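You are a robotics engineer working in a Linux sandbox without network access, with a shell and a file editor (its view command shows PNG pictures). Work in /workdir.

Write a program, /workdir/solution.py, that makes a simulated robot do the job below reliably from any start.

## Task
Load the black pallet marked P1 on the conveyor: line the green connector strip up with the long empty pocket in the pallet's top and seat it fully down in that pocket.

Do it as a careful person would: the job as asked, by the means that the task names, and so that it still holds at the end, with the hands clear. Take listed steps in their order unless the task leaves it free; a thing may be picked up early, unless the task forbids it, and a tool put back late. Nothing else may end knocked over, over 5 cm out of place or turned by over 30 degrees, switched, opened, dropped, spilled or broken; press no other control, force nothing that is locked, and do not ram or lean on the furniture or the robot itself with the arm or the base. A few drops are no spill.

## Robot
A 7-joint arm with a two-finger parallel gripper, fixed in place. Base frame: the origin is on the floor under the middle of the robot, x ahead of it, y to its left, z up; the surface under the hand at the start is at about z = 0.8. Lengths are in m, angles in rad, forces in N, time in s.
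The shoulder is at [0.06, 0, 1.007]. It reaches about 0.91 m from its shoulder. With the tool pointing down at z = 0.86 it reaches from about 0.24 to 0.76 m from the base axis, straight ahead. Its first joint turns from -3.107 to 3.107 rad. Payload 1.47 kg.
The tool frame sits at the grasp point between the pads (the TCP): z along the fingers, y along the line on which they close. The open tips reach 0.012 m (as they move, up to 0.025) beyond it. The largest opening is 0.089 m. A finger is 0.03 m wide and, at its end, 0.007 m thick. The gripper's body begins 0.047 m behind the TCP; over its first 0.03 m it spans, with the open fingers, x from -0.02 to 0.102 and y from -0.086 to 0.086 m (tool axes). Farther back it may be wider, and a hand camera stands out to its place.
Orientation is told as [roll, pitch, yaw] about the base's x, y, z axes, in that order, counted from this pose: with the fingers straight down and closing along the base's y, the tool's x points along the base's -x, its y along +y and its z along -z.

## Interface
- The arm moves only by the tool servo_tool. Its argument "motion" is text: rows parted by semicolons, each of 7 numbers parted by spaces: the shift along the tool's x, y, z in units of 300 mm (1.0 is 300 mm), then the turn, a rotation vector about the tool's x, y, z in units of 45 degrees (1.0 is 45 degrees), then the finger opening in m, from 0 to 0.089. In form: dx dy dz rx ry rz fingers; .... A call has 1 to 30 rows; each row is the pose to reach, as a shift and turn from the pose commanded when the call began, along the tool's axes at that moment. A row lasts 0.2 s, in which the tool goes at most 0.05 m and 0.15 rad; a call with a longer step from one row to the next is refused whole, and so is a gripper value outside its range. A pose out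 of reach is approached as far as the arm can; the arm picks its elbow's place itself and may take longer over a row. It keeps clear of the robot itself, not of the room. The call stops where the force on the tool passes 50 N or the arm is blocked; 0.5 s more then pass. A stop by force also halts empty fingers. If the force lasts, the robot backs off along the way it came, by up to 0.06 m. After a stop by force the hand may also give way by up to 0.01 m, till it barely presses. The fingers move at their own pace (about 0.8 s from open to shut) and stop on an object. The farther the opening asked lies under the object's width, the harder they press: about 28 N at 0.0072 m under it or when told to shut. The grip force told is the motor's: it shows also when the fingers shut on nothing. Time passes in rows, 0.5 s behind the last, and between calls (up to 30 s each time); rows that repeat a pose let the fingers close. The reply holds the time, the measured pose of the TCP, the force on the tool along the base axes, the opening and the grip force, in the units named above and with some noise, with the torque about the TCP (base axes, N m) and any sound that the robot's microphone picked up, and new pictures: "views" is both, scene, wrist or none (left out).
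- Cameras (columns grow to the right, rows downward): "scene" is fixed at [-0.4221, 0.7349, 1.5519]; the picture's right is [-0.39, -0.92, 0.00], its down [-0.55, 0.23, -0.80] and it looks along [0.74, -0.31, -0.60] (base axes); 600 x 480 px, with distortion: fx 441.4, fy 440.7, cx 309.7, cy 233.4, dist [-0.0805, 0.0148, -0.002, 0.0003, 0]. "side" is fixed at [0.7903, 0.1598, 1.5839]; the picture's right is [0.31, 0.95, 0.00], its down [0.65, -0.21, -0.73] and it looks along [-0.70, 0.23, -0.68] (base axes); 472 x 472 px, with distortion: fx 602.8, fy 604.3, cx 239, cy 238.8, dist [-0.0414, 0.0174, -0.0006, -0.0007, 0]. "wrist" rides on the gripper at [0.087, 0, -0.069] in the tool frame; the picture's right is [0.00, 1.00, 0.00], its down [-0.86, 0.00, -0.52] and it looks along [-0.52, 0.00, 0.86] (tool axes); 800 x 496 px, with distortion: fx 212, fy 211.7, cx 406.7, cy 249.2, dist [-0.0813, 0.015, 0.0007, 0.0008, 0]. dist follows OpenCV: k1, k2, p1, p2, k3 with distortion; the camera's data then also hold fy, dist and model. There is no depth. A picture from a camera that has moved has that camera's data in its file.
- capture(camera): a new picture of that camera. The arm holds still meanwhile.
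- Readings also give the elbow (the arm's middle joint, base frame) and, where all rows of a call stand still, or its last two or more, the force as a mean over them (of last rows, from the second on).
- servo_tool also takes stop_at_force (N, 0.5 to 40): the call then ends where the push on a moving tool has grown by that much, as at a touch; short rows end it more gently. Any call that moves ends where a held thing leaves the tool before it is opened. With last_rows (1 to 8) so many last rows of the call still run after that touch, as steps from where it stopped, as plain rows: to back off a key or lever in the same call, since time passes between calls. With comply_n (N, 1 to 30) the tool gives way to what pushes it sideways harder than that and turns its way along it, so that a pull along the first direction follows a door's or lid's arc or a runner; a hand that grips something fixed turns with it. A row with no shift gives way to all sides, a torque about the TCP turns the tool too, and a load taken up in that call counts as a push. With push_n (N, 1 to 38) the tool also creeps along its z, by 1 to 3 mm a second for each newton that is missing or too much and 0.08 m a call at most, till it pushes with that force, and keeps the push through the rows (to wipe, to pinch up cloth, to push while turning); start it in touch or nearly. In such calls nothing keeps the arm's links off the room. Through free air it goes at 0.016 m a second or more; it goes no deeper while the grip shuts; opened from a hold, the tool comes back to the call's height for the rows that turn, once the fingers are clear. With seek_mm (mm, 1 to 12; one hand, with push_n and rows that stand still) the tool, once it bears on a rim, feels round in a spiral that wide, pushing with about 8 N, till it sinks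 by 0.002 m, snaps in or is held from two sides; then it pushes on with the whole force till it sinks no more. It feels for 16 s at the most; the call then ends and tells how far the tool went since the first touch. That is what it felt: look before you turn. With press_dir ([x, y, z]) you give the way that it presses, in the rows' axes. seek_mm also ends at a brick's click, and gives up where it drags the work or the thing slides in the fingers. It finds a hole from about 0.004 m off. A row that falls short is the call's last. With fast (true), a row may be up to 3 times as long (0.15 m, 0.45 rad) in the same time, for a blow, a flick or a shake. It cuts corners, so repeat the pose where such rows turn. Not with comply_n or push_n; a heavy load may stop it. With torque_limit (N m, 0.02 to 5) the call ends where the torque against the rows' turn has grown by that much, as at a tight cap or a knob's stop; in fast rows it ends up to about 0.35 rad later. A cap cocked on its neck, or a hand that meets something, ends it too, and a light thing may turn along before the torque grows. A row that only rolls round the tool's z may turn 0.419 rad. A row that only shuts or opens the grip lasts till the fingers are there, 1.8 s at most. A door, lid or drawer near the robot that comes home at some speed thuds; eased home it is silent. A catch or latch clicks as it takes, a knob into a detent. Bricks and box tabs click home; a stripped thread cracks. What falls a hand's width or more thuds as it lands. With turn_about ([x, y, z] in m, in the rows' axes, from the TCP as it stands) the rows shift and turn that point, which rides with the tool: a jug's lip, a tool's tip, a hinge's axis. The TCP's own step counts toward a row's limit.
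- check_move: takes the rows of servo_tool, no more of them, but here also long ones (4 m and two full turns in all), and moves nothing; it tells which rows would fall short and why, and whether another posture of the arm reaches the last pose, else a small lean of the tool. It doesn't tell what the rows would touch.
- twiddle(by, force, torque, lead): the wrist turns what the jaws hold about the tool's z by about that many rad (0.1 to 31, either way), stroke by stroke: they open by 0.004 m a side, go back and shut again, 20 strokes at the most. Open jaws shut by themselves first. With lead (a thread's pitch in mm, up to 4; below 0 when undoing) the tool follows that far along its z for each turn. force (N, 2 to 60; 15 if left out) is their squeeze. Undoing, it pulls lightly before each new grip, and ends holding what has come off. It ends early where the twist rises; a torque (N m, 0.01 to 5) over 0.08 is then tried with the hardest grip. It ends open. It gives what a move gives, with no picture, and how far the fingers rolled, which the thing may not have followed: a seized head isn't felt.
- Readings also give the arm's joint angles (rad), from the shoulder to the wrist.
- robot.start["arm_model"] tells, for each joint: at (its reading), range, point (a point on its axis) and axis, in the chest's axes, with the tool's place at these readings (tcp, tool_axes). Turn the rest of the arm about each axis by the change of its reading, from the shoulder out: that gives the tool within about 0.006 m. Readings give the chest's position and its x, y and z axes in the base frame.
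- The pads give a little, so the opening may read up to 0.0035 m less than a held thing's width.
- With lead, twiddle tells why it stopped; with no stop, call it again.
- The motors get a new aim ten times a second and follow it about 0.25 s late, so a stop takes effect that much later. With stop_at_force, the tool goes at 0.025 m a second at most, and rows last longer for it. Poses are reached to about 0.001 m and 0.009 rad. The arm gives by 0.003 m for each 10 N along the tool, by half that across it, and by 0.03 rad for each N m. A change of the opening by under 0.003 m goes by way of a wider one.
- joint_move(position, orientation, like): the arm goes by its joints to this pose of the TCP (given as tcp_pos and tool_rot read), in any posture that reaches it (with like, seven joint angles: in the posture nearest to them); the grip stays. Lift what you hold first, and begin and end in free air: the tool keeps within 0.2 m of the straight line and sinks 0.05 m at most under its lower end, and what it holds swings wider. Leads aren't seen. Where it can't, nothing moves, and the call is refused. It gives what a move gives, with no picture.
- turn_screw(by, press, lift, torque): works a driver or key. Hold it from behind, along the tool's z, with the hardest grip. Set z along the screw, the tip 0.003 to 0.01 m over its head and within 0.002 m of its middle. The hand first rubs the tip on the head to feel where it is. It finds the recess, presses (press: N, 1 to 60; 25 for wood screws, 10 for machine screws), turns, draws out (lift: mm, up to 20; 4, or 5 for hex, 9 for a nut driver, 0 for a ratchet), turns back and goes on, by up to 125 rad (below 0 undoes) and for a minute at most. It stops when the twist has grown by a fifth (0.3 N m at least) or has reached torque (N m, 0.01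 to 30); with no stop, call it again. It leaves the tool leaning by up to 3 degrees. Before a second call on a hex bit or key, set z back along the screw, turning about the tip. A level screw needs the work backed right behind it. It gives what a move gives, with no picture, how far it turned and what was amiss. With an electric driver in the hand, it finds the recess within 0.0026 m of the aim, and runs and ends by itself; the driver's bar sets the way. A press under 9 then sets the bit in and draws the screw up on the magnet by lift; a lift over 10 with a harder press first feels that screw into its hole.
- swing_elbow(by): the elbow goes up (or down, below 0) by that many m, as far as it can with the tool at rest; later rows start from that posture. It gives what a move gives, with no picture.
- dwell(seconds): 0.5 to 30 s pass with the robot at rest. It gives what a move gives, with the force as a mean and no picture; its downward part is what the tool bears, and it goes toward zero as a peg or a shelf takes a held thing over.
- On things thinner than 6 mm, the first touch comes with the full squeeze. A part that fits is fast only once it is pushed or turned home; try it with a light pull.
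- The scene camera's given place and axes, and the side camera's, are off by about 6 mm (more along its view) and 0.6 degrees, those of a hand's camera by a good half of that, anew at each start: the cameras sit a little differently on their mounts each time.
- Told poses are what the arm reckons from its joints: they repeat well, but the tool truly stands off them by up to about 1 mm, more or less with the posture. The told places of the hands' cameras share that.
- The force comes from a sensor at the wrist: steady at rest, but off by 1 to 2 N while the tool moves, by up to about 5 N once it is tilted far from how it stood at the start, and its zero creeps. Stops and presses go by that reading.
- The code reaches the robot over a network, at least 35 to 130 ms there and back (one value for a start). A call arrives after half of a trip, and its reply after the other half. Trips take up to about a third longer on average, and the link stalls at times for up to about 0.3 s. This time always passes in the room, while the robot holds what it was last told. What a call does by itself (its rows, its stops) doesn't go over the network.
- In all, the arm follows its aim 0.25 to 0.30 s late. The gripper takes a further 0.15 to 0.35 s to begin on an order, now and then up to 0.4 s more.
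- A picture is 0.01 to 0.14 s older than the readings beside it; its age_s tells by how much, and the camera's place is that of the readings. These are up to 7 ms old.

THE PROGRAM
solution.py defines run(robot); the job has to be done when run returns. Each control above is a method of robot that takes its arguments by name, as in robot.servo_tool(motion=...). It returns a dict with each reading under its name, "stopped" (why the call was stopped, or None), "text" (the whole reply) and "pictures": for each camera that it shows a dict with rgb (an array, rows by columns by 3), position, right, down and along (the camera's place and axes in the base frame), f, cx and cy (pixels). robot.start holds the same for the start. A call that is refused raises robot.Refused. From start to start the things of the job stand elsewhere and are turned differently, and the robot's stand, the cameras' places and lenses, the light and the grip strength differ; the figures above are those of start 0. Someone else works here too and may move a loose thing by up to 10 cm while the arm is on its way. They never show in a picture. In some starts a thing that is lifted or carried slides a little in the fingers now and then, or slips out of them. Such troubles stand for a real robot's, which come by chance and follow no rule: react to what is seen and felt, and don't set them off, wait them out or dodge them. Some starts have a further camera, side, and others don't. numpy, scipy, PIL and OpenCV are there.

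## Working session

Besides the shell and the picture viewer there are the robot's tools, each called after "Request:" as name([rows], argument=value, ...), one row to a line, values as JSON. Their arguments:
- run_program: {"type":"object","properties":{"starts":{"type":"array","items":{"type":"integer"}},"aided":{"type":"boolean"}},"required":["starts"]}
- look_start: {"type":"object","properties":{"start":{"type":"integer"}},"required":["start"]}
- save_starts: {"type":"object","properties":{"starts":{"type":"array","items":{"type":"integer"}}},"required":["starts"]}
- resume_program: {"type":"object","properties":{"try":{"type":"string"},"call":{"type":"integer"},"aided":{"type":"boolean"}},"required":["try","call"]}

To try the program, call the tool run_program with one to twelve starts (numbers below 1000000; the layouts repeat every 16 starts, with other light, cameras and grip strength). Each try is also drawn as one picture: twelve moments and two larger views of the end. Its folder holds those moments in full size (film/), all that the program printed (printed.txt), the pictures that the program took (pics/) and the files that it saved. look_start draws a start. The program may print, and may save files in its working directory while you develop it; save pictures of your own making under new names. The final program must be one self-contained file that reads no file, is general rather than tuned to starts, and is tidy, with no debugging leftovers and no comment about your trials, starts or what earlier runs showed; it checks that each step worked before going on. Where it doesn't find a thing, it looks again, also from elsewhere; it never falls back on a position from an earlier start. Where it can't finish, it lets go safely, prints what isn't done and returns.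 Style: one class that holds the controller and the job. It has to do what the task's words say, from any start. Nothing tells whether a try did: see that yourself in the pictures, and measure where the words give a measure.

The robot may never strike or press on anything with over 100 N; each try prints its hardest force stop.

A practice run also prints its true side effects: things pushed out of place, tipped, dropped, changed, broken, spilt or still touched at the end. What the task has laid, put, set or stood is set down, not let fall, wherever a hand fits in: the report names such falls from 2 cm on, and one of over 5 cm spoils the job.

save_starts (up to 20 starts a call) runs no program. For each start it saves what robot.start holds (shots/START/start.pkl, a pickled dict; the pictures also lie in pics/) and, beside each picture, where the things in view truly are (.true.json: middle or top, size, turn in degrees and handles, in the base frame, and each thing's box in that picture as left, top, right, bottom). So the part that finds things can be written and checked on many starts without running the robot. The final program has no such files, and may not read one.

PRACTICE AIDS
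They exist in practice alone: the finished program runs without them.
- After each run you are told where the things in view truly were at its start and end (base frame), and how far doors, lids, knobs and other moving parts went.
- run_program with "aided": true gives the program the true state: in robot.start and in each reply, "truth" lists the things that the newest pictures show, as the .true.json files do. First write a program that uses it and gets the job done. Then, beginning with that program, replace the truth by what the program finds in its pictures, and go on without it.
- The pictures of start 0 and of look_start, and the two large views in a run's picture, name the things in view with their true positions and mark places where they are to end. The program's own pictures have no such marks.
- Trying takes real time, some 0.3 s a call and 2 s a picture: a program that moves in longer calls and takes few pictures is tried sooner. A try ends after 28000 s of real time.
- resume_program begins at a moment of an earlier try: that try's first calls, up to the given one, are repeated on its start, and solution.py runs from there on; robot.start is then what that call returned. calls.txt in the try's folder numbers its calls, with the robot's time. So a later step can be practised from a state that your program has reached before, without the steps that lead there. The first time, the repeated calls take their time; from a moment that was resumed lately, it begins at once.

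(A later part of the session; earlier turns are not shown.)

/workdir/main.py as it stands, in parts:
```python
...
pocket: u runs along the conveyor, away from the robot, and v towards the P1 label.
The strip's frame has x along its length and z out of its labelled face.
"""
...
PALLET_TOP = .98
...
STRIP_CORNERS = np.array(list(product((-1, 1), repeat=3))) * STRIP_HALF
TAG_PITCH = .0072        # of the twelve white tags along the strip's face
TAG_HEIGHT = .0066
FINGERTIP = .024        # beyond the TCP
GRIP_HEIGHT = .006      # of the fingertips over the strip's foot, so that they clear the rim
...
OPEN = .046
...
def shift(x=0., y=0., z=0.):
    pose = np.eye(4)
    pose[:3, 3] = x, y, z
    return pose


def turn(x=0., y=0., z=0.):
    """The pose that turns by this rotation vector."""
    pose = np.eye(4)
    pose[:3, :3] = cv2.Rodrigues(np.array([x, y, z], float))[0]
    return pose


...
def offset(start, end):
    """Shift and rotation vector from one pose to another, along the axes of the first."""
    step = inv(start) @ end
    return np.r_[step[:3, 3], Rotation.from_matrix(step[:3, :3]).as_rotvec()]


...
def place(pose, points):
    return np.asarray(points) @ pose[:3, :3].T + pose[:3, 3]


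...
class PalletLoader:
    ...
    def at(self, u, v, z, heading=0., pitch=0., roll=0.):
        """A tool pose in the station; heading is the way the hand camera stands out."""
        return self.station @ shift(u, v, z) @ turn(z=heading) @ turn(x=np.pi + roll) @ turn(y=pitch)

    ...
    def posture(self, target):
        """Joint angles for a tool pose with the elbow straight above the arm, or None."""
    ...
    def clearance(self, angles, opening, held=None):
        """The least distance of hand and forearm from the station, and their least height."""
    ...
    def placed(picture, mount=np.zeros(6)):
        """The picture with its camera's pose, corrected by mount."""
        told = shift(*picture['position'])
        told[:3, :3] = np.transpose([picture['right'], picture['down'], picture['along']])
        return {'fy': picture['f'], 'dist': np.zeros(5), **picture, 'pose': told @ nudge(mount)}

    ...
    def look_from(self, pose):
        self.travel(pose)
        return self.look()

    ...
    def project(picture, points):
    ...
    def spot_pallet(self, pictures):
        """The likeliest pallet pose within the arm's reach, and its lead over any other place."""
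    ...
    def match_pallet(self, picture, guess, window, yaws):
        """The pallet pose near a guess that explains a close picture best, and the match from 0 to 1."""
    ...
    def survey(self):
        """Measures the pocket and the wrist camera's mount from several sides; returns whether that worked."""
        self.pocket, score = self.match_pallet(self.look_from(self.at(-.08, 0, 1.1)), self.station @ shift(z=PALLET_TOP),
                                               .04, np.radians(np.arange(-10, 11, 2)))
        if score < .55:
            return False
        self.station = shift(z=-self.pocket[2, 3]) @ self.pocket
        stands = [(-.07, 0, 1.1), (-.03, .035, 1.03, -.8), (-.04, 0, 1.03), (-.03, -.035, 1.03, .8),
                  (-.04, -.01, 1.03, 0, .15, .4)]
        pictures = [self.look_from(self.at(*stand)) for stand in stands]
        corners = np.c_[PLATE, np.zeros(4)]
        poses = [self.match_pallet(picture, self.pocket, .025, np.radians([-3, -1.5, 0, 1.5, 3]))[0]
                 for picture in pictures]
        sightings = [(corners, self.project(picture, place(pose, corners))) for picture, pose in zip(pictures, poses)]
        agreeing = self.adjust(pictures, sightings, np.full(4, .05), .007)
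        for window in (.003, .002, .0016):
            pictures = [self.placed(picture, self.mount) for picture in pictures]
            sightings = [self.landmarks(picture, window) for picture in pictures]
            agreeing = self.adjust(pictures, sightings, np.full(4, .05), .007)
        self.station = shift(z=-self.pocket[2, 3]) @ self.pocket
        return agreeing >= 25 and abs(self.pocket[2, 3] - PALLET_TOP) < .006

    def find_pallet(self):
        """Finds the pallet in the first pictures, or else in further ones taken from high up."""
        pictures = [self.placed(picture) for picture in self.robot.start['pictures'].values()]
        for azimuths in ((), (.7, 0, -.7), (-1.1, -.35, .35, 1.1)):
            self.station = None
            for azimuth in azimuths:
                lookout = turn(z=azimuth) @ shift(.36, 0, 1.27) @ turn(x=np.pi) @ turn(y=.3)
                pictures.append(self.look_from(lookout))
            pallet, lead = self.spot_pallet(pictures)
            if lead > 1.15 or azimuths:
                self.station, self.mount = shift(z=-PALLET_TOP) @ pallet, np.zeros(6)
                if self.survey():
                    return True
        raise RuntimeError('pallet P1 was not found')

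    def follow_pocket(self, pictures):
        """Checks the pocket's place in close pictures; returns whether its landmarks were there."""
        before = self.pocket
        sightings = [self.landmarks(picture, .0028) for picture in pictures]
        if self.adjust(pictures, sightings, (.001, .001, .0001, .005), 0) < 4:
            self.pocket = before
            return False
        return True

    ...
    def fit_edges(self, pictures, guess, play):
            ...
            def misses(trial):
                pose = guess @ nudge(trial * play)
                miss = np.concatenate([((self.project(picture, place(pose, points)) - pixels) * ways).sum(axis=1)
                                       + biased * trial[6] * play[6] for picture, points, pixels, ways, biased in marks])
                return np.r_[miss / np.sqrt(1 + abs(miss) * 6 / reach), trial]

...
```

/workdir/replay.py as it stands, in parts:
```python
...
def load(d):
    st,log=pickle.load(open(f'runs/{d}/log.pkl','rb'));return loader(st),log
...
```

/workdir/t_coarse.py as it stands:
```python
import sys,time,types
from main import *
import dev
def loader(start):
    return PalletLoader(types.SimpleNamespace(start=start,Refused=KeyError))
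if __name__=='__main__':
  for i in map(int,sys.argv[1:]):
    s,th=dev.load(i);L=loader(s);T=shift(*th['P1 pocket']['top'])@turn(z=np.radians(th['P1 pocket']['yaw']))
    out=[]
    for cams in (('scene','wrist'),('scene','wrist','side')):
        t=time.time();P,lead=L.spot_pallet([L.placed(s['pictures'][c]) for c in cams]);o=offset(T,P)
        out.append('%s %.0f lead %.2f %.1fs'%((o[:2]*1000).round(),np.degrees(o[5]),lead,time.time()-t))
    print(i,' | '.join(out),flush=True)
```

```bash
cd /workdir && sed -n 660,1000p main.py
```

```text
                    for guess, play, handicap in guesses]
            for strip, _, play, _ in sorted(fits, key=lambda fit: fit[1] + fit[3])[:2]:
                yield self.fit_edges([picture], strip, play), outline
            if self.held is not None:
                yield self.fit_edges([picture], expected, PLAY_IN_GRIP), outline

    def sight_strip(self, picture, expected=None):
        """The strip's pose if the picture shows it whole, else None; its axes keep to the expected ones."""
        picture = self.tinted(picture)
        best, record = None, 0.
        for strip, outline in self.candidates(picture, expected):
            overlap = self.overlap(picture, outline, strip)
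            score = overlap - self.tag_miss(picture, strip)
            if overlap > .82 and score > record + .02:
                best, record = strip, score
            if record > .89:
                break
        return None if best is None else self.orient(picture, best, expected)

    def orient(self, picture, strip, expected):
        """Settles which way the strip's axes point: z out of the terminals, x as expected or else outward."""
        eye = offset(strip, picture['pose'])[:3]
        if self.held is not None or norm(eye) > .21:
            right_way = strip[:3, 2] @ ((0, 0, 1) if expected is None else expected[:3, 2]) > 0
        elif abs(eye[2]) > abs(eye[1]):
            right_way = (eye[2] > 0) == (self.ribs(picture, strip if eye[2] > 0 else strip @ turn(x=np.pi)) > 2.5)
        else:
            right_way = self.dot_height(picture, strip, np.sign(eye[1])) < 0
        strip = strip if right_way else strip @ turn(x=np.pi)
        way = strip[:3, 3] * (1, 1, 0) if expected is None else expected[:3, 0]
        return strip if strip[:3, 0] @ way > 0 else strip @ turn(z=np.pi)

    def find_strip(self):
        """Looks for the strip from where the hand is, then from round the station."""
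        strip = self.sight_strip(self.look())
        lookouts = [(-.12, .25, 1.05), (-.05, 0, 1.07), (-.1, .2, .9), (-.22, .2, .9), (-.12, .42, 1.),
                    (-.04, .17, 1.07, -.8), (-.15, .25, 1.15, .8), (-.12, 0, 1.1, -.8)]
        for lookout in (self.at(*stand) for stand in lookouts):
            if strip is None and self.reachable(lookout, OPEN):
                strip = self.sight_strip(self.look_from(lookout))
        if strip is None:
            raise RuntimeError('the strip is not to be seen')
        return strip

    def sight_held(self, picture):
        """Measures how the strip sits in the fingers."""
        strip = self.sight_strip(picture, self.tool() @ self.held)
        if strip is None:
            raise RuntimeError('the strip is not to be seen in the hand')
        self.held = inv(self.tool()) @ strip
        return strip

    # ---- Taking the strip

    @staticmethod
    def resting(strip):
        """The strip's frame rolled so that z points up, and by how many quarter turns."""
        quarters = max(range(4), key=lambda k: (strip @ turn(x=k * np.pi / 2))[2, 2])
        return strip @ turn(x=quarters * np.pi / 2), quarters

    @staticmethod
    def fingers_at(frame, pitch):
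        """The tool pose that has its lowest fingertip edge at a frame, leaning back by pitch."""
        return frame @ turn(x=np.pi) @ turn(y=pitch) @ shift(.015 * np.sign(pitch), 0, -FINGERTIP)

    @staticmethod
    def short_of(pose):
        """The pose from which the hand comes; over the pallet there is less room for it."""
        return shift(z=.02) @ pose @ shift(z=-.04 if pose[2, 3] < PALLET_TOP else -.015)

    def workable(self, pose, opening, room=.008):
        return self.reachable(pose, opening, room) and self.reachable(self.short_of(pose), OPEN, room)

    def plan_grasp(self, strip, pitches=(0, .1, -.1, .2, .35)):
        """The most upright grasp across the strip that fits there and at the pocket, or None."""
        rest, quarters = self.resting(strip)
        height = .003 if quarters % 2 else GRIP_HEIGHT - STRIP_HALF[2]
        alongs = GRIP_ALONG + np.array([0, -.008, .008, .016, .024] + [-.018] * int(strip[2, 3] > PALLET_TOP))
        choices = product(pitches, alongs, (0, np.pi))
        for pitch, along, flip in sorted(choices, key=lambda c: abs(c[0]) + 10 * abs(c[1] - GRIP_ALONG)):
            edge = along - .015 * np.sign(pitch) * np.cos(pitch)
            grasp = self.fingers_at(rest @ turn(z=flip) @ shift(edge, 0, height), pitch)
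            if self.workable(grasp, OPEN) and (quarters or self.seatable(inv(grasp) @ strip)):
                return grasp
        return None

    def way_out(self, strip):
        """The shift by which a strip is slid towards the clear spot."""
        way = (self.at(*CLEAR_SPOT, 0) - strip)[:3, 3] * (1, 1, 0)
        return shift(*way * min(1, .09 / norm(way)))

    def plan_slide(self, strip):
        """A pose of the shut fingertips on top of the strip from which they can slide it out, or None."""
        rest, quarters = self.resting(strip)
        top = STRIP_HALF[1 if quarters % 2 else 2]
        choices = product((0, .3, .6, .9, 1.2), (0, .018, -.018, .035, -.035), np.radians(np.arange(0, 360, 30)))
        for pitch, along, heading in sorted(choices, key=lambda c: c[0] + 20 * abs(c[1]) + .1 * abs(wrap(c[2]))):
            touch = self.fingers_at(rest @ shift(along, 0, top) @ turn(z=heading), pitch)
            if self.workable(touch, 0) and self.workable(self.way_out(strip) @ touch, 0):
                return touch
        return None

    def plan(self, strip):
        """The next thing to do with a lying strip, and the tool pose for it."""
        upside_down = self.resting(strip)[1] == 2
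        on_table = strip[2, 3] < TABLE + .03
        grasp = self.plan_grasp(strip, (STEEP,)) if upside_down and on_table else None
        if grasp is None:
            grasp = self.plan_grasp(strip)
        if grasp is not None:
            return self.pick, grasp
        touch = self.plan_slide(strip) if on_table else None
        if touch is None:
            raise RuntimeError('the strip lies where the hand cannot get at it')
        return self.slide, touch

    def fetch(self, strip):
        """Goes to the strip, after it if it has been moved, and picks it up or slides it clear."""
        for _ in range(4):
            action, pose = self.plan(strip)
            seen = self.sight_strip(self.look_from(self.short_of(pose)), strip)
            if seen is None:
                break
            if near(self.resting(seen)[0], self.resting(strip)[0], .004, .08) and seen[:3, 2] @ strip[:3, 2] > 0:
                return action(seen, seen @ inv(strip) @ pose)
            strip = seen
        raise RuntimeError('the strip is no longer where it was')

    def slide(self, strip, touch):
        """Presses lightly on a strip that cannot be gripped where it lies, and slides it into the open."""
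        self.set_fingers(0)
        self.straight(shift(z=.01) @ touch)
        self.straight(shift(z=-.004) @ touch, .003, stop_at_force=3)
        if self.state['stopped']:
            self.straight(self.way_out(strip) @ self.tool(), .006, push_n=6, press_dir=list(-touch[2, :3]))
        self.straight(self.short_of(self.tool()))

    def pick(self, strip, grasp):
        self.straight(shift(z=.02) @ grasp)
        self.straight(grasp, .004, stop_at_force=5)
        seen = self.sight_strip(self.look(), strip)
        if seen is not None and near(seen, strip, .006, .15) and near(self.tool(), grasp, .004, .05):
            self.set_fingers(0)
            if abs(self.state['width'] - 2 * STRIP_HALF[1 + self.resting(strip)[1] % 2]) < .005:
                self.held = inv(self.tool()) @ seen
                self.straight(self.short_of(self.tool()))
                return
            self.set_fingers(OPEN)
        self.straight(self.short_of(grasp))
        raise RuntimeError('the strip was not between the fingers')

    # ---- Putting the strip down

    def release(self):
        self.held = None
        self.set_fingers(self.state['width'] + RELEASE)
        back = shift(z=.01) @ self.tool() @ shift(z=-.035)
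        self.straight(back if self.reachable(back, OPEN) else self.tool() @ shift(z=-.02))

    def corridor(self):
        """Poses that lead a held strip from low over the table onto the pallet, never over the open conveyor."""
        sag = place(self.held, STRIP_CORNERS)[:, 2].max()
        low, high = TABLE + sag + .06, PALLET_TOP + min(sag + .02, .06)
        return [self.at(*stand) for stand in ((-.07, .2, low), (-.06, .17, high, -.6), (-.02, .09, high, -1.1),
                                              (-.018, .01, high, -1.1), (-.018, 0, high))]

    def set_down(self, attitude, wanted=lambda strip: True):
        """Sets the strip on the clear spot in an attitude, at a yaw that suits the arm and wanted."""
        lift = TABLE - place(attitude, STRIP_CORNERS)[:, 2].min()
        yaws = np.radians([0, 30, -30, 60, -60, 90, -90, 120, -120, 150, -150, 180])
        for dv, du, yaw in product((0, .07, .14), (0, -.05, .06), yaws):
            strip = self.station @ shift(CLEAR_SPOT[0] + du, CLEAR_SPOT[1] + dv, lift) @ turn(z=yaw) @ attitude
            pose = strip @ inv(self.held)
            if self.workable(pose, self.state['width'] + RELEASE, .03) and wanted(strip):
                way_down = self.corridor()[::-1] if self.tool()[2, 3] > PALLET_TOP else []
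                self.travel(*way_down, shift(z=.05) @ pose)
                self.straight(shift(z=.015) @ pose)
                self.straight(shift(z=-.015) @ pose, .003, stop_at_force=3)
                return self.release()
        raise RuntimeError('there is no place to set the strip down')

    def turn_over(self, strip):
        """Takes a held strip that is not label side up one step towards lying that way."""
        if self.resting(strip)[1] % 2:
            self.set_down(turn(x=-.85 * np.sign(self.held[2, 1])))
        elif self.tool()[2, 2] < -.8:
            self.set_down(turn(x=np.pi), lambda lying: all(self.plan_grasp(lying @ turn(z=yaw), (STEEP,)) is not None
                                                           for yaw in (-.12, .12)))
        else:
            self.set_down(turn(y=np.sign(self.held[0, 0] + self.held[2, 0]) * 1.85) @ turn(x=np.pi))

    def seat(self, held, over, aside=(0, 0)):
        """The tool pose that lines a held strip up with the pocket, its foot so far over the floor."""
        half_turn = turn(z=0 if held[0, 0] > 0 else np.pi)
        return self.pocket @ shift(*aside, over + STRIP_HALF[2]) @ half_turn @ inv(held)

    def seatable(self, held):
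        return self.reachable(self.seat(held, .016), OPEN)

    def foot_height(self, strip):
        """How far the highest corner of the strip's foot is over the pocket's floor."""
        return place(inv(self.pocket) @ strip, STRIP_CORNERS[::2])[:, 2].max()

    def carry(self):
        """Brings the strip over the pallet, and checks that the pocket is still there."""
        self.travel(*self.corridor()[-1 if self.tool()[2, 3] > PALLET_TOP else 0:])
        picture = self.look()
        self.sight_held(picture)
        if not self.follow_pocket([picture]) and not self.survey():
            raise RuntimeError('the pocket is no longer where it was')

    def line_up(self, aside):
        """Brings the strip just over the pocket, measuring anew after each move."""
        for _ in range(6):
            if not self.seatable(self.held):
                raise RuntimeError('the strip sits awkwardly in the fingers')
            hover = self.seat(self.held, RIM_HEIGHT + .005, aside)
            if near(self.tool(), hover, .0008, .025):
                return
            if not near(self.tool(), hover, .015, .08):
                self.straight(shift(z=.008) @ hover)
            self.straight(hover)
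            picture = self.look()
            self.sight_held(picture)
            self.follow_pocket([picture])

    def insert(self):
        """Lowers the lined-up strip by feel, and lets go once it has passed the rim and met the floor."""
        for aside in ((0, 0), (.0015, 0), (-.0015, 0), (0, .0012), (0, -.0012), (.003, 0), (-.003, 0)):
            self.line_up(aside)
            self.straight(self.seat(self.held, -.006, aside), .001, stop_at_force=5)
            touched, expected = bool(self.state['stopped']), self.tool() @ self.held
            seen = self.sight_strip(self.look(), expected)
            if touched and self.foot_height(expected if seen is None else seen) < SEATED:
                return self.release()
            self.straight(shift(z=.01) @ self.tool())
            self.sight_held(self.look())
        raise RuntimeError('the strip would not go down into the pocket')

    def seated(self, strip):
        """Checks from three sides that the strip lies label side up on the pocket's floor."""
        if norm(offset(self.pocket, strip)[:2]) > .008 or abs(strip[2, 2]) < .9:
            return False
        stands = [(-.04, 0, 1.04), (-.03, .035, 1.04, -.8), (-.03, -.035, 1.04, .8)]
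        pictures = [self.tinted(self.look_from(self.at(*stand))) for stand in stands]
        self.follow_pocket(pictures)
        strip = self.sight_strip(pictures[0])
        if strip is None or strip[2, 2] < .9:
            return False
        strip = self.fit_edges(pictures, strip, [.005, .005, .005, .1, .1, .1])
        foot = place(inv(self.pocket) @ strip, STRIP_CORNERS[::2])
        return (abs(foot[:, :2]) < RIM_INNER + .0012).all() and self.foot_height(strip) < SEATED

    # ---- The job

    def step(self):
        """Does the next thing that the strip needs; returns whether it is seated."""
        if self.opening != OPEN:
            self.set_fingers(OPEN)
            if self.reachable(self.tool() @ shift(z=-.02), OPEN):
                self.straight(self.tool() @ shift(z=-.02))
        strip = self.find_strip()
        if self.seated(strip):
            return True
        self.fetch(strip)
        if self.held is None:
            return False
        strip = self.sight_held(self.look())
        if self.resting(strip)[1]:
            self.turn_over(strip)
        else:
            self.carry()
            self.insert()
        return False

    def free_hand(self):
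        """Sets the strip down flat on the table, the side up that is up now."""
        self.set_down(turn(x=-self.resting(self.tool() @ self.held)[1] * np.pi / 2))

    def attempt(self, action):
        """Runs an action; a setback is reported and gives None."""
        try:
            return action()
        except (RuntimeError, ValueError, self.robot.Refused) as setback:
            print(f'Setback: {setback}.')
            return None

    def run(self):
        self.set_fingers(OPEN)
        if not any(self.attempt(self.find_pallet) for _ in range(2)):
            print('Not done: the strip was left where it lay.')
            return
        done = any(self.attempt(self.step if self.held is None else self.free_hand) for _ in range(40))
        if self.held is not None:
            self.attempt(self.free_hand)
        self.attempt(lambda: self.travel(self.at(-.16, .08, 1.14)))
        print('Done: the strip is seated in P1.' if done else 'Not done: the strip is not seated in P1.')


def run(robot):
    PalletLoader(robot).run()
```

```bash
cd /workdir && cat t_two.py; echo ------; cat t_look.py; echo -----; tail -20 solution.py; ls runs | tail -12; ls runs/012_start37
```

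```text
import os;os.environ['OMP_NUM_THREADS']=os.environ['OPENBLAS_NUM_THREADS']='1'
from replay import *
import multiprocessing as mp
cv2.setNumThreads(1)
POCK={i:dev.load(i)[1]['P1 pocket'] for i in range(16)}
def one(d):
    if d.isdigit(): st=dev.load(int(d))[0];n=int(d)
    else: st=pickle.load(open(f'runs/{d}/log.pkl','rb'))[0];n=int(d.split('start')[1])
    L=loader(st);p=POCK[n%16];T=shift(*p['top'])@turn(z=np.radians(p['yaw']))
    P,lead=L.spot_pallet([L.placed(st['pictures'][c]) for c in ('scene','wrist')]);o=offset(T,P)
    return n,n%16,round(float(lead),2),bool(norm(o[:2])<.03 and abs(o[5])<.16),len(st['pictures']),P[:2,3].round(2).tolist()
if __name__=='__main__':
    ds=sorted(os.listdir('shots'))+[f.split('/')[1] for f in sorted(glob.glob('runs/0*/log.pkl')) if f.split('/')[1]>='007']
    with mp.Pool(2) as p: R=p.map(one,ds,1)
    print(len(R),'cams',{r[4] for r in R});print('wrong',[r for r in R if not r[3]]);print('low',sorted((r[2],r[0]) for r in R if r[3])[:14])
------
from replay import *
L,log=load('010_start51');caps=[e['reply']['pictures']['wrist'] for e in log if e['kind']=='capture'][:3];st=L.robot.start['pictures']
for name,ps in (('2+first',[st['scene'],st['wrist'],caps[0]]),('3+first',[*st.values(),caps[0]]),('2+all',[st['scene'],st['wrist'],*caps]),('first only',caps[:1])):
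    t=time.process_time();P,lead=L.spot_pallet([L.placed(p) for p in ps]);print(name,P[:2,3].round(3),round(lead,2),round(time.process_time()-t,1))
L2,_=load('008_start37');s2=L2.robot.start['pictures'];P,lead=L2.spot_pallet([L2.placed(s2[c]) for c in ('scene','wrist')]);print(P.round(2),dev.load(5)[1]['P1 pocket'])
cv2.imwrite('pics/look.png',np.hstack([caps[0]['rgb'],s2['wrist']['rgb']])[...,::-1])
for p in (.3,.5):
    print([L.posture(turn(z=a) @ shift(.36, 0, 1.27) @ turn(x=np.pi) @ turn(y=p)).round(2) for a in (0,1.1)])
-----
        if self.held is not None:
            self.attempt(self.free_hand)
        self.attempt(lambda: self.travel(self.at(-.16, .08, 1.14)))
        print('Done: the strip is seated in P1.' if done else 'Not done: the strip is not seated in P1.')


def run(robot):
    PalletLoader(robot).run()


def run(robot):
    import pickle
    L = PalletLoader(robot); L.set_fingers(OPEN); out = []
    P = [t for t in robot.start['truth'] if t['name'] == 'P1 pocket']
    az = np.arctan2(P[0]['top'][1], P[0]['top'][0]) if P else 0
    for d in (0, .4, -.4):
        L.travel(turn(z=az + d) @ shift(.4, 0, 1.27) @ turn(x=np.pi) @ turn(y=.5))
        r = robot.capture(camera='wrist'); out.append(r['pictures']['wrist'])
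        if 'leant' in L.state['text']: print('leant')
    pickle.dump((robot.start, out), open('looks.pkl', 'wb'))
011_start77
011_start79
012_start14
012_start23
012_start27
012_start29
012_start33
012_start37
012_start51
012_start6
012_start63
012_start66
calls.txt
film
film.png
looks.pkl
pics
printed.txt
solution.py
```

```bash
cd /workdir && cat > t_look2.py <<'EOF'
import os;os.environ['OMP_NUM_THREADS']=os.environ['OPENBLAS_NUM_THREADS']='1'
from replay import *
import multiprocessing as mp
cv2.setNumThreads(1)
POCK={i:dev.load(i)[1]['P1 pocket'] for i in range(16)}
def one(d):
    st,looks=pickle.load(open(f'runs/{d}/looks.pkl','rb'));n=int(d.split('start')[1])
    L=loader(st);p=POCK[n%16];T=shift(*p['top'])@turn(z=np.radians(p['yaw']))
    out=[]
    two=[st['pictures'][c] for c in ('scene','wrist')]
    for name,ps in (('two',two),('two+aim',two+looks[:1]),('two+off',two+looks[1:2]),('two+all',two+looks),('aim',looks[:1]),('all',looks)):
        P,lead=L.spot_pallet([L.placed(p) for p in ps]);o=offset(T,P)
        out.append(f"{name}:{'ok ' if norm(o[:2])<.03 and abs(o[5])<.16 else 'BAD'}{lead:.2f}({o[0]*1e3:.0f},{o[1]*1e3:.0f},{np.degrees(o[5]):.0f})")
    return f"{n:3d} az{np.arctan2(T[1,3],T[0,3]):.2f} r{norm(T[:2,3]):.2f} "+' '.join(out)
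if __name__=='__main__':
    ds=[f.split('/')[1] for f in sorted(glob.glob('runs/012*/looks.pkl'))]
    with mp.Pool(2) as p:
        for r in p.imap(one,ds): print(r,flush=True)
EOF
time python t_look2.py
```

```text
 14 az0.72 r0.64 two:ok 1.20(1,-10,3) two+aim:ok 1.24(-4,-4,-3) two+off:ok 1.28(-1,-1,3) two+all:ok 1.31(-7,-1,3) aim:ok 1.43(-10,7,-3) all:ok 1.45(-7,4,-3)
 23 az0.65 r0.69 two:ok 1.28(-1,-2,3) two+aim:ok 1.44(2,1,3) two+off:ok 1.49(2,1,3) two+all:ok 1.51(2,1,3) aim:ok 1.62(2,6,3) all:ok 1.56(-1,4,3)
 27 az0.97 r0.60 two:ok 1.00(-1,7,-3) two+aim:ok 1.22(1,4,-3) two+off:ok 1.29(1,4,-3) two+all:ok 1.41(-1,1,-3) aim:ok 1.58(4,1,-3) all:ok 1.71(1,-1,-3)
 29 az0.20 r0.55 two:ok 1.92(-6,-1,0) two+aim:ok 1.92(-2,3,0) two+off:ok 2.19(-2,-1,0) two+all:ok 2.04(-2,3,0) aim:ok 1.25(2,3,0) all:ok 1.78(2,3,0)
 33 az0.95 r0.65 two:ok 1.13(4,-4,3) two+aim:ok 1.22(-1,-4,-3) two+off:ok 1.33(-1,-4,3) two+all:ok 1.39(-7,-4,-3) aim:ok 1.44(-7,-4,-3) all:ok 1.60(-7,-4,-3)
 37 az0.10 r0.59 two:BAD1.45(5,37,0) two+aim:ok 1.50(1,1,0) two+off:ok 1.68(1,1,0) two+all:ok 1.73(1,1,0) aim:ok 1.51(-3,1,0) all:ok 1.89(-3,1,0)
 51 az0.87 r0.69 two:BAD1.06(-168,15,-3) two+aim:BAD1.02(-168,15,-3) two+off:ok 1.06(-1,6,-3) two+all:ok 1.11(2,4,3) aim:ok 1.22(8,4,3) all:ok 1.37(11,1,3)
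  6 az0.97 r0.60 two:ok 1.22(-10,-7,-3) two+aim:ok 1.32(-7,-4,-3) two+off:ok 1.38(-7,-4,-3) two+all:ok 1.49(-7,-4,-3) aim:ok 1.54(-4,4,-3) all:ok 1.69(-4,4,-3)
 63 az0.87 r0.69 two:ok 1.16(-4,-2,-3) two+aim:ok 1.21(-4,-2,-3) two+off:ok 1.39(-1,1,3) two+all:ok 1.36(-4,-2,3) aim:ok 1.24(-1,1,3) all:ok 1.49(-1,-5,3)
 66 az-0.53 r0.68 two:ok 1.02(-8,-7,0) two+aim:ok 1.39(0,-7,0) two+off:ok 1.49(-4,-7,0) two+all:ok 1.61(0,-3,0) aim:ok 2.03(4,1,0) all:ok 1.87(4,1,0)
real	4m35.988s
user	8m51.421s
sys	0m7.612s
```

```bash
cd /workdir && cat replay.py | head -50; cat > t_look3.py <<'EOF'
from replay import *
for n in range(16):
    st,tr=dev.load(n);p=tr['P1 pocket'];L=loader(st)
    L.station=shift(*p['top'][:2])@turn(z=np.radians(p['yaw']))
    az=np.arctan2(p['top'][1],p['top'][0])
    cl=[L.clearance(L.posture(turn(z=a)@shift(.4,0,1.27)@turn(x=np.pi)@turn(y=.5)),OPEN)[0] for a in np.arange(-1.9,1.91,.1)]
    print(n,round(az,2),round(np.hypot(*p['top'][:2]),2),round(np.radians(p['yaw'])-az,2),round(min(cl),3),np.round(st['tcp_pos'],2),np.round(st['joint angles'],2))
EOF
python t_look3.py
```

```text
import sys,pickle,glob
from t_coarse import *
np.set_printoptions(suppress=True,linewidth=220)
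def load(d):
    st,log=pickle.load(open(f'runs/{d}/log.pkl','rb'));return loader(st),log
def truth(e):
    S=[t for t in e['reply'].get('truth',[]) if t['name']=='connector strip']
    return S[0] if S else None
def use(L,e):
    L.state=e['state'];L.mount=e['mount'];L.pocket=e['pocket'];L.held=e['held']
    return L.placed(e['reply']['pictures']['wrist'],L.mount)
if __name__=='__main__':
    L,log=load(sys.argv[1]);a,b=map(int,sys.argv[2:4]);seat=[]
    for k,e in enumerate(log,1):
        if not a<=k<=b: continue
        if e['kind']!='capture':
            L.state=e['state'];r=e['reply']
            print(k,'/'.join(e['stack']),(offset(e['pocket'],L.tool())[:3]*1000).round(1),r['force'],r['ft_torque'],r['width'],(r['stopped'] or '')[:50]);continue
        pic=use(L,e);S=truth(e)
        if S is None: print(k,'no truth');continue
        G=shift(*S['centre'])@turn(z=np.radians(S['yaw']))
        if (pic['pose'][:3,3]-G[:3,3])@G[:3,0]<0: G=G@turn(z=np.pi)
        E=L.sight_strip(pic,G if L.held is None else L.tool()@L.held)
        if E is None: print(k,'   none');continue
        if E[:3,0]@G[:3,0]<0: E=E@turn(z=np.pi)
        o=offset(G,E);tp=L.tinted(pic);p=offset(L.pocket,E)
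        print(k,'   see',(o[:3]*1000).round(1),np.degrees(o[3:]).round(1),'tilt',S['tilt'],'iou %.2f'%L.overlap(tp,next(L.green_outlines(tp)),E),'| pocket',(p[:3]*1000).round(1),np.degrees(p[3:]).round(1),'foot %.1f'%(L.foot_height(E)*1000),S['foot_top_z'])
        if 'seated' in e['stack']:
            seat.append(tp)
            if len(seat)==3:
                L.follow_pocket(seat);E=L.fit_edges(seat,E,[.005,.005,.005,.1,.1,.1]);print('  FOOT',(place(inv(L.pocket)@E,STRIP_CORNERS[::2])*1000).round(1).tolist());seat=[]
0 0.72 0.59 0.07 0.151 [0.33 0.23 1.27] [ 0.71 -0.19  0.    1.34  0.    2.   -2.43]
1 0.95 0.65 -0.17 0.124 [0.35 0.18 1.27] [ 0.96 -0.26 -0.3   1.4  -0.08  1.99 -2.5 ]
2 -0.53 0.68 0.53 0.203 [ 0.39 -0.    1.25] [ 1.92 -0.92 -0.69  1.44 -0.78  2.33 -2.28]
3 0.87 0.69 -0.09 0.181 [0.14 0.37 1.2 ] [ 1.36 -0.25  0.    1.61  0.    1.78 -1.78]
4 0.8 0.59 -0.02 0.123 [0.29 0.26 1.23] [ 0.82 -0.3   0.01  1.59  0.    1.86 -2.31]
5 0.1 0.59 -0.1 0.099 [0.15 0.36 1.21] [ 1.33 -0.24 -0.    1.59  0.    1.79 -1.82]
6 0.97 0.6 -0.18 0.079 [0.03 0.32 1.3 ] [ 2.03 -0.24 -0.27  1.27 -0.07  2.1  -1.41]
7 0.65 0.69 0.13 0.223 [0.23 0.32 1.25] [ 1.06 -0.22  0.01  1.43  0.    1.92 -2.07]
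8 0.88 0.59 -0.1 0.1 [0.1 0.3 1.3] [ 1.36 -0.26  0.04  1.3   0.01  2.11 -1.73]
9 0.63 0.59 0.15 0.175 [0.06 0.39 1.23] [ 1.56 -0.15  0.02  1.42  0.    1.87 -1.56]
10 0.72 0.64 0.06 0.18 [0.29 0.13 1.31] [ 1.01 -0.38 -0.28  1.34 -0.12  2.16 -2.46]
11 0.97 0.6 -0.18 0.079 [0.24 0.31 1.26] [ 0.98 -0.21  0.05  1.4   0.01  1.95 -2.11]
12 0.97 0.6 -0.18 0.079 [-0.01  0.45  1.18] [ 1.77  0.   -0.04  1.44  0.    1.7  -1.42]
13 0.2 0.55 -0.2 0.039 [0.16 0.28 1.3 ] [ 1.23 -0.29  0.01  1.32  0.    2.12 -1.9 ]
14 0.72 0.64 0.06 0.18 [0.26 0.29 1.23] [ 0.96 -0.27  0.01  1.56  0.    1.86 -2.17]
15 0.87 0.69 -0.09 0.181 [0.2  0.25 1.3 ] [ 1.08 -0.32  0.    1.35 -0.    2.11 -2.06]
```

```bash
cd /workdir && python - <<'EOF'
s=open('main.py').read()
a=s.index("    def find_pallet(self):");b=s.index("    def follow_pocket(self, pictures):")
s=s[:a]+'''    def find_pallet(self):
        """Guesses the pallet's bearing from the first pictures, finds it from high up and measures it."""
        guess = self.spot_pallet([self.placed(picture) for picture in self.robot.start['pictures'].values()])[0]
        bearing, pictures = np.arctan2(guess[1, 3], guess[0, 3]), []
        for azimuths, least_lead in (((bearing + .25, bearing - .25), 1.2), ((bearing, .9, .3, -.3, -.9), 1)):
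            self.station, self.mount = None, np.zeros(6)
            for azimuth in azimuths:
                lookout = turn(z=azimuth) @ shift(.4, 0, 1.29) @ turn(x=np.pi) @ turn(y=.5)
                pictures.append(self.look_from(lookout))
            pallet, lead = self.spot_pallet(pictures)
            if lead > least_lead:
                self.station = shift(z=-PALLET_TOP) @ pallet
                if self.survey():
                    return True
        raise RuntimeError('pallet P1 was not found')

'''+s[b:]
s=s.replace("z out of its labelled face.","z out of its top, where the terminals are.")
s=s.replace("TAG_PITCH = .0072        # of the twelve white tags along the strip's face\nTAG_HEIGHT = .0066\n",
"TAG_PITCH = .0072       # of the twelve white tags that show on the strip's top and underside\nTAG_HEIGHT = .0066      # how far from the strip's middle they appear\n")
s=s.replace("Takes a held strip that is not label side up one step towards lying that way.","Takes a held strip whose terminals are not on top one step towards lying that way.")
s=s.replace("Checks from three sides that the strip lies label side up on the pocket's floor.","Checks from three sides that the strip lies on the pocket's floor, terminals up.")
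s=s.replace('''        self.pocket, score = self.match_pallet(self.look_from(self.at(-.08, 0, 1.1)), self.station @ shift(z=PALLET_TOP),
                                               .04, np.radians(np.arange(-10, 11, 2)))
''','''        guess, first = self.station @ shift(z=PALLET_TOP), self.look_from(self.at(-.08, 0, 1.1))
        self.pocket, score = self.match_pallet(first, guess, .04, np.radians(np.arange(-10, 11, 2)))
''')
s=s.replace('''                miss = np.concatenate([((self.project(picture, place(pose, points)) - pixels) * ways).sum(axis=1)
                                       + biased * trial[6] * play[6] for picture, points, pixels, ways, biased in marks])
''','''                bias = trial[6] * play[6]
                miss = np.concatenate([((self.project(picture, place(pose, points)) - pixels) * ways).sum(axis=1)
                                       + biased * bias for picture, points, pixels, ways, biased in marks])
''')
open('main.py','w').write(s)
EOF
awk 'length>120{print FILENAME": "FNR": "length}' main.py; python -m pyflakes main.py 2>&1 | head; python - <<'EOF'
from replay import *
L=loader(dev.load(0)[0]);print(L.posture(shift(.4,0,1.29)@turn(x=np.pi)@turn(y=.5)).round(2),L.robot.start['arm_model']['range'])
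EOF
cat tracer.py; cat scen.py; cat tr.sh
```

```text
python3.13: No module named pyflakes
[-0.   -0.65  0.    1.84  0.    1.45 -0.  ] [[-3.05433, 3.05433], [-2.02458, 2.05949], [-3.05433, 3.05433], [-0.05236, 3.15905], [-3.05433, 3.05433], [-1.65806, 3.10669], [-3.05433, 3.05433]]


import pickle
np.set_printoptions(suppress=True, linewidth=200)
class Proxy:
    def __init__(s, robot):
        s.r = robot; s.start = robot.start; s.Refused = robot.Refused; s.log = []; s.stack = []; s.last = robot.start; s.strip = None; s.lines = []
        s.note(robot.start)
    def note(s, reply):
        for t in reply.get('truth', []):
            if t['name'] == 'connector strip': s.strip = t
    def __getattr__(s, name):
        def call(**kw):
            reply = getattr(s.r, name)(**kw); s.note(reply)
            if 'tcp_pos' in reply: s.last = reply
            s.log.append(dict(kind=name, stack=list(s.stack), kw=kw, reply=reply, state=s.last, mount=s.L.mount.copy(), pocket=s.L.pocket, held=s.L.held))
            txt = reply['text']
            odd = [l for l in txt.split('\n') if any(k in l for k in ('leant', 'out of reach', 'blocked', 'left the tool', 'sound'))]
            if odd: s.say('   ! call %d %s %s' % (len(s.log), '/'.join(s.stack), odd))
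            return reply
        return call
    def say(s, t): s.lines.append(t)
def traced(P, L, name):
    f = getattr(L, name)
    def g(*a, **k):
        P.stack.append(name); n = len(P.log); out = 'raise'
        try:
            r = f(*a, **k); out = r if isinstance(r, (bool, np.bool_, type(None))) else ''
            return r
        except RuntimeError as e:
            out = 'RAISE %s' % e; raise
        finally:
            P.stack.pop()
            if name not in QUIET and len(P.log) > n:
                S = P.strip; w = ''
                if S and L.station is not None:
                    w = 'strip %s yaw %.1f tilt %s' % (place(inv(L.station), S['centre']).round(4), (S['yaw'] - np.degrees(np.arctan2(L.station[1, 0], L.station[0, 0])) + 90) % 180 - 90, S['tilt'])
                P.say('%s%s calls %d-%d t %.0f -> %s %s q %s' % (' ' * len(P.stack), name, n + 1, len(P.log), P.last['time_s'], out, w, np.round(P.last['joint angles'], 1)))
    setattr(L, name, g)
QUIET = ('travel', 'straight', 'sight_held', 'set_fingers', 'release', 'fetch')
def run(robot):
    P = Proxy(robot); L = PalletLoader(P); P.L = L
    for name in ('find_pallet', 'find_strip', 'slide', 'pick', 'set_down', 'carry', 'insert', 'seated') + QUIET: traced(P, L, name)
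    try: SCENARIO(L) if 'SCENARIO' in globals() else L.run()
    finally:
        pickle.dump((robot.start, P.log), open('log.pkl', 'wb')); open('trace.txt', 'w').write('\n'.join(P.lines) + '\n')


def SCENARIO(L):
    P = L.robot
    rng = np.random.default_rng(int(P.start['pictures']['wrist']['rgb'].sum()))
    def state():
        S = P.strip
        return '%s yaw %.0f tilt %s' % ((place(inv(L.station), S['centre']) * 1000).round(), (S['yaw'] - np.degrees(np.arctan2(L.station[1, 0], L.station[0, 0])) + 90) % 180 - 90, S['tilt'])
    def grab():
        for _ in range(8):
            try:
                if L.opening != OPEN: L.set_fingers(OPEN)
                L.fetch(L.find_strip())
                if L.held is not None: L.sight_held(L.look()); return
            except RuntimeError as e: P.say('grab: %s' % e)
        raise SystemExit
    def let_go():
        L.held = None; L.set_fingers(.06); L.set_fingers(.06)
    def drop(v):
        def f():
            c = L.corridor(); high = L.tool()[2, 3] > PALLET_TOP
            stand = L.at(np.interp(v, [.01, .09, .17], [-.01, -.02, -.06]), v, c[1][2, 3], np.interp(v, [.09, .17], [-1.1, -.6]), rng.uniform(-.2, .2), rng.uniform(-.1, .1))
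            L.travel(*([c[3]] if high else c[:2]), stand); let_go()
        return f
    def rolled(sign):
        def f():
            if L.tool()[2, 3] > PALLET_TOP: L.travel(*L.corridor()[-2::-1])
            for h in np.radians([0, 30, -30, 60, -60, 90, -90, 120, -120]):
                p = L.at(-.12, .27, .9, h, 0, sign * 1.15)
                if L.reachable(p, .06): break
            L.travel(p); let_go(); L.straight(p @ shift(z=-.05))
        return f
    def flipped():
        L.free_hand()
        orig = L.orient
        L.orient = lambda pic, s, e: orig(pic, s, e) @ (turn(x=np.pi) if L.held is None and norm(offset(s, pic['pose'])[:3]) < .21 else np.eye(4))
        for _ in range(5):
            L.attempt(L.step if L.held is None else L.free_hand); L.look()
            if P.strip['tilt'] > 170 and L.held is None: break
        L.orient = orig
    def rim(dx, dy, yaw):
        def f():
            L.carry()
            p = L.pocket @ shift(dx, dy, 0) @ turn(z=yaw) @ inv(L.pocket) @ L.seat(L.held, .012)
            L.straight(p); L.straight(shift(z=-.012) @ p, .002, stop_at_force=3); L.release()
        return f
    M = dict(flip=flipped, rollp=rolled(1), rollm=rolled(-1), d14=drop(.14), d10=drop(.1), d08=drop(.08), d065=drop(.065), d05=drop(.05), d02=drop(.02),
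             rimx=rim(-.004, 0, 0), rimX=rim(.0035, 0, 0), rimy=rim(0, .0035, 0), rimY=rim(0, -.003, 0), rimyaw=rim(0, 0, .12))
    L.set_fingers(OPEN); L.find_pallet()
    names = list(rng.permutation(POOL)[:COUNT])
    for name in names:
        P.say('#### ' + name)
        try:
            grab(); M[name]()
        except RuntimeError as e: P.say('mishap failed: %s' % e)
        except SystemExit: print('grab failed'); break
        L.look(); before = state(); n = len(P.log); steps = 0; done = False
        while not done and steps < 10:
            steps += 1
            try: done = (L.step if L.held is None else L.free_hand)()
            except (RuntimeError, P.Refused) as e: P.say('setback: %s' % e)
        line = '%s: %s -> %s steps %d calls %d-%d: %s' % (name, before, done, steps, n + 1, len(P.log), state()); P.say(line); print(line)
        if not done: break
#!/bin/bash
# compact trace
sed -e 's/ calls / /; s/-> None //; s/strip //; s/  */ /g' runs/$1/trace.txt | grep -v '^ *find_strip' | cut -c1-${2:-150}
```

```bash
cd /workdir && cp main.py solution.py && python -c "import ast;ast.parse(open('solution.py').read())"
```

```text
(no output)
```

Request:
run_program(starts=[96,97,98,99,100,101,102,103])

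```text
start 96: the program ran to its end; ended at 133 s after 93 calls; force stops 0; side effects: none; picture: runs/013_start96/film.png
truly, at the start (base frame, m): connector strip middle [0.054, 0.659, 0.807], turned -63.0 degrees; P1 pocket top [0.444, 0.386, 0.98], turned 45.0 degrees; workpiece pallet middle [0.434, 0.386, 0.959], turned 45.0 degrees; press lever middle [0.602, 0.084, 1.114], turned to -0.0 degrees (shut 0.0, open 100.0)
truly, at the end (base frame, m): connector strip middle [0.445, 0.387, 0.987], turned -135.0 degrees; P1 pocket top [0.444, 0.386, 0.98], turned 45.0 degrees; left end switch plunger middle [0.289, 0.242, 0.954], slid to -0.0 (shut 0.0, open 0.004); workpiece pallet middle [0.434, 0.386, 0.959], turned 45.0 degrees; press lever middle [0.602, 0.084, 1.114], turned to -0.0 degrees (shut 0.0, open 100.0)
truly, parts that move: press lever turns from 0 (shut) to 100 (open) degrees: -0 at the start, -0 to -0 on the way, -0 at the end; press ram slides from 0 (shut) to 52 (open) mm: 0 at the start, 0 to 0 on the way, 0 at the end; tester lid turns from 0 (shut) to 100 (open) degrees: -0 at the start, -0 to -0 on the way, -0 at the end; left end switch plunger slides from 0 (shut) to 4 (open) mm: -0 at the start, -0 to -0 on the way, -0 at the end; test button slides from 0 (shut) to 4 (open) mm: -0 at the start, -0 to -0 on the way, -0 at the end
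Setback: the strip slipped out of the fingers.
Setback: the strip slipped out of the fingers.
Setback: the strip slipped out of the fingers.
Done: the strip is seated in P1.

start 97: the program ran to its end; ended at 133 s after 75 calls; force stops 0; side effects: none; picture: runs/013_start97/film.png
truly, at the start (base frame, m): connector strip middle [0.163, 0.752, 0.807], turned -10.0 degrees; P1 pocket top [0.374, 0.528, 0.98], turned 45.0 degrees; left end switch plunger middle [0.218, 0.383, 0.954], slid to -0.0 (shut 0.0, open 0.004); workpiece pallet middle [0.364, 0.527, 0.959], turned 45.0 degrees
truly, at the end (base frame, m): connector strip middle [0.374, 0.529, 0.987], turned -135.0 degrees; P1 pocket top [0.374, 0.528, 0.98], turned 45.0 degrees; left end switch plunger middle [0.218, 0.383, 0.954], slid to -0.0 (shut 0.0, open 0.004); workpiece pallet middle [0.364, 0.527, 0.959], turned 45.0 degrees; press lever middle [0.531, 0.225, 1.114], turned to -0.0 degrees (shut 0.0, open 100.0)
truly, parts that move: left end switch plunger slides from 0 (shut) to 4 (open) mm: -0 at the start, -0 to -0 on the way, -0 at the end; press lever turns from 0 (shut) to 100 (open) degrees: -0 at the start, -0 to -0 on the way, -0 at the end; press ram slides from 0 (shut) to 52 (open) mm: 0 at the start, 0 to 0 on the way, 0 at the end; tester lid turns from 0 (shut) to 100 (open) degrees: -0 at the start, -0 to -0 on the way, -0 at the end; test button slides from 0 (shut) to 4 (open) mm: -0 at the start, -0 to -0 on the way, -0 at the end
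Done: the strip is seated in P1.

start 98: the program ran to its end; ended at 109 s after 65 calls; force stops 0; side effects: none; picture: runs/013_start98/film.png
truly, at the start (base frame, m): connector strip middle [0.629, 0.047, 0.807], turned -100.0 degrees; P1 pocket top [0.588, -0.341, 0.98], turned 0.0 degrees
truly, at the end (base frame, m): connector strip middle [0.588, -0.34, 0.987], turned 180.0 degrees; P1 pocket top [0.588, -0.341, 0.98], turned 0.0 degrees; left end switch plunger middle [0.375, -0.333, 0.954], slid to -0.0 (shut 0.0, open 0.004); workpiece pallet middle [0.58, -0.334, 0.959], turned 0.0 degrees; press lever middle [0.485, -0.666, 1.114], turned to -0.0 degrees (shut 0.0, open 100.0)
truly, parts that move: press lever turns from 0 (shut) to 100 (open) degrees: -0 at the start, -0 to -0 on the way, -0 at the end; press ram slides from 0 (shut) to 52 (open) mm: 0 at the start, 0 to 0 on the way, 0 at the end; tester lid turns from 0 (shut) to 100 (open) degrees: -0 at the start, -0 to -0 on the way, -0 at the end; left end switch plunger slides from 0 (shut) to 4 (open) mm: -0 at the start, -0 to -0 on the way, -0 at the end; test button slides from 0 (shut) to 4 (open) mm: -0 at the start, -0 to -0 on the way, -0 at the end
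Done: the strip is seated in P1.

start 99: the program ran to its end; ended at 124 s after 65 calls; force stops 0; side effects: none; picture: runs/013_start99/film.png
truly, at the start (base frame, m): connector strip middle [0.163, 0.611, 0.807], turned -13.0 degrees; P1 pocket top [0.445, 0.528, 0.98], turned 45.0 degrees; press lever middle [0.602, 0.225, 1.114], turned to -0.0 degrees (shut 0.0, open 100.0); left end switch plunger middle [0.289, 0.383, 0.954], slid to -0.0 (shut 0.0, open 0.004); press ram middle [0.598, 0.173, 0.995], slid to 0.0 (shut 0.0, open 0.052)
truly, at the end (base frame, m): connector strip middle [0.445, 0.528, 0.987], turned 45.0 degrees; P1 pocket top [0.445, 0.528, 0.98], turned 45.0 degrees; left end switch plunger middle [0.289, 0.383, 0.954], slid to -0.0 (shut 0.0, open 0.004); workpiece pallet middle [0.434, 0.527, 0.959], turned 45.0 degrees; press lever middle [0.602, 0.225, 1.114], turned to -0.0 degrees (shut 0.0, open 100.0)
truly, parts that move: press lever turns from 0 (shut) to 100 (open) degrees: -0 at the start, -0 to -0 on the way, -0 at the end; left end switch plunger slides from 0 (shut) to 4 (open) mm: -0 at the start, -0 to -0 on the way, -0 at the end; press ram slides from 0 (shut) to 52 (open) mm: 0 at the start, 0 to 0 on the way, 0 at the end; tester lid turns from 0 (shut) to 100 (open) degrees: -0 at the start, -0 to -0 on the way, -0 at the end; test button slides from 0 (shut) to 4 (open) mm: -0 at the start, -0 to -0 on the way, -0 at the end
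Setback: the strip was not between the fingers.
Done: the strip is seated in P1.

start 100: the program ran to its end; ended at 108 s after 60 calls; force stops 0; side effects: none; picture: runs/013_start100/film.png
truly, at the start (base frame, m): connector strip middle [0.062, 0.586, 0.807], turned -94.0 degrees; P1 pocket top [0.409, 0.422, 0.98], turned 45.0 degrees; left end switch plunger middle [0.253, 0.277, 0.954], slid to -0.0 (shut 0.0, open 0.004); workpiece pallet middle [0.399, 0.421, 0.959], turned 45.0 degrees
truly, at the end (base frame, m): connector strip middle [0.409, 0.422, 0.987], turned 45.0 degrees; P1 pocket top [0.409, 0.422, 0.98], turned 45.0 degrees; left end switch plunger middle [0.253, 0.277, 0.954], slid to -0.0 (shut 0.0, open 0.004); workpiece pallet middle [0.399, 0.421, 0.959], turned 45.0 degrees; press lever middle [0.566, 0.119, 1.114], turned to -0.0 degrees (shut 0.0, open 100.0)
truly, parts that move: left end switch plunger slides from 0 (shut) to 4 (open) mm: -0 at the start, -0 to -0 on the way, -0 at the end; press lever turns from 0 (shut) to 100 (open) degrees: -0 at the start, -0 to -0 on the way, -0 at the end; press ram slides from 0 (shut) to 52 (open) mm: 0 at the start, 0 to 0 on the way, 0 at the end; tester lid turns from 0 (shut) to 100 (open) degrees: -0 at the start, -0 to -0 on the way, -0 at the end; test button slides from 0 (shut) to 4 (open) mm: -0 at the start, -0 to -0 on the way, -0 at the end
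Setback: the strip slipped out of the fingers.
Done: the strip is seated in P1.

start 101: the program ran to its end; ended at 81 s after 44 calls; force stops 0; side effects: none; picture: runs/013_start101/film.png
truly, at the start (base frame, m): connector strip middle [0.345, 0.38, 0.807], turned -132.0 degrees; P1 pocket top [0.588, 0.059, 0.98], turned 0.0 degrees
truly, at the end (base frame, m): connector strip middle [0.588, 0.059, 0.987], turned 180.0 degrees; P1 pocket top [0.588, 0.059, 0.98], turned 0.0 degrees; left end switch plunger middle [0.375, 0.067, 0.954], slid to -0.0 (shut 0.0, open 0.004); workpiece pallet middle [0.58, 0.066, 0.959], turned 0.0 degrees; press lever middle [0.485, -0.266, 1.114], turned to -0.0 degrees (shut 0.0, open 100.0)
truly, parts that move: press lever turns from 0 (shut) to 100 (open) degrees: -0 at the start, -0 to -0 on the way, -0 at the end; press ram slides from 0 (shut) to 52 (open) mm: 0 at the start, 0 to 0 on the way, 0 at the end; tester lid turns from 0 (shut) to 100 (open) degrees: -0 at the start, -0 to -0 on the way, -0 at the end; left end switch plunger slides from 0 (shut) to 4 (open) mm: -0 at the start, -0 to -0 on the way, -0 at the end; test button slides from 0 (shut) to 4 (open) mm: -0 at the start, -0 to -0 on the way, -0 at the end
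Done: the strip is seated in P1.

start 102: the program ran to its end; ended at 138 s after 70 calls; force stops 0; side effects: none; picture: runs/013_start102/film.png
truly, at the start (base frame, m): connector strip middle [0.163, 0.642, 0.807], turned -44.0 degrees; P1 pocket top [0.338, 0.492, 0.98], turned 45.0 degrees; workpiece pallet middle [0.328, 0.492, 0.959], turned 45.0 degrees; press lever middle [0.496, 0.19, 1.114], turned to -0.0 degrees (shut 0.0, open 100.0); press ram middle [0.491, 0.138, 0.995], slid to 0.0 (shut 0.0, open 0.052)
truly, at the end (base frame, m): connector strip middle [0.339, 0.493, 0.987], turned -135.0 degrees; P1 pocket top [0.338, 0.492, 0.98], turned 45.0 degrees; left end switch plunger middle [0.183, 0.348, 0.954], slid to -0.0 (shut 0.0, open 0.004); workpiece pallet middle [0.328, 0.492, 0.959], turned 45.0 degrees; press lever middle [0.496, 0.19, 1.114], turned to -0.0 degrees (shut 0.0, open 100.0)
truly, parts that move: press lever turns from 0 (shut) to 100 (open) degrees: -0 at the start, -0 to -0 on the way, -0 at the end; press ram slides from 0 (shut) to 52 (open) mm: 0 at the start, 0 to 0 on the way, 0 at the end; tester lid turns from 0 (shut) to 100 (open) degrees: -0 at the start, -0 to -0 on the way, -0 at the end; left end switch plunger slides from 0 (shut) to 4 (open) mm: -0 at the start, -0 to -0 on the way, -0 at the end; test button slides from 0 (shut) to 4 (open) mm: -0 at the start, -0 to -0 on the way, -0 at the end
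Setback: the strip slipped out of the fingers.
Done: the strip is seated in P1.

start 103: the program ran to its end; ended at 84 s after 44 calls; force stops 0; side effects: none; picture: runs/013_start103/film.png
truly, at the start (base frame, m): connector strip middle [0.141, 0.504, 0.807], turned 175.0 degrees; P1 pocket top [0.551, 0.422, 0.98], turned 45.0 degrees; workpiece pallet middle [0.54, 0.421, 0.959], turned 45.0 degrees; press lever middle [0.708, 0.119, 1.114], turned to -0.0 degrees (shut 0.0, open 100.0)
truly, at the end (base frame, m): connector strip middle [0.55, 0.422, 0.987], turned -135.0 degrees; P1 pocket top [0.551, 0.422, 0.98], turned 45.0 degrees; left end switch plunger middle [0.395, 0.277, 0.954], slid to -0.0 (shut 0.0, open 0.004); workpiece pallet middle [0.54, 0.421, 0.959], turned 45.0 degrees; press lever middle [0.708, 0.119, 1.114], turned to -0.0 degrees (shut 0.0, open 100.0)
truly, parts that move: press lever turns from 0 (shut) to 100 (open) degrees: -0 at the start, -0 to -0 on the way, -0 at the end; press ram slides from 0 (shut) to 52 (open) mm: 0 at the start, 0 to 0 on the way, 0 at the end; tester lid turns from 0 (shut) to 100 (open) degrees: -0 at the start, -0 to -0 on the way, -0 at the end; left end switch plunger slides from 0 (shut) to 4 (open) mm: -0 at the start, -0 to -0 on the way, -0 at the end; test button slides from 0 (shut) to 4 (open) mm: -0 at the start, -0 to -0 on the way, -0 at the end
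Done: the strip is seated in P1.
```

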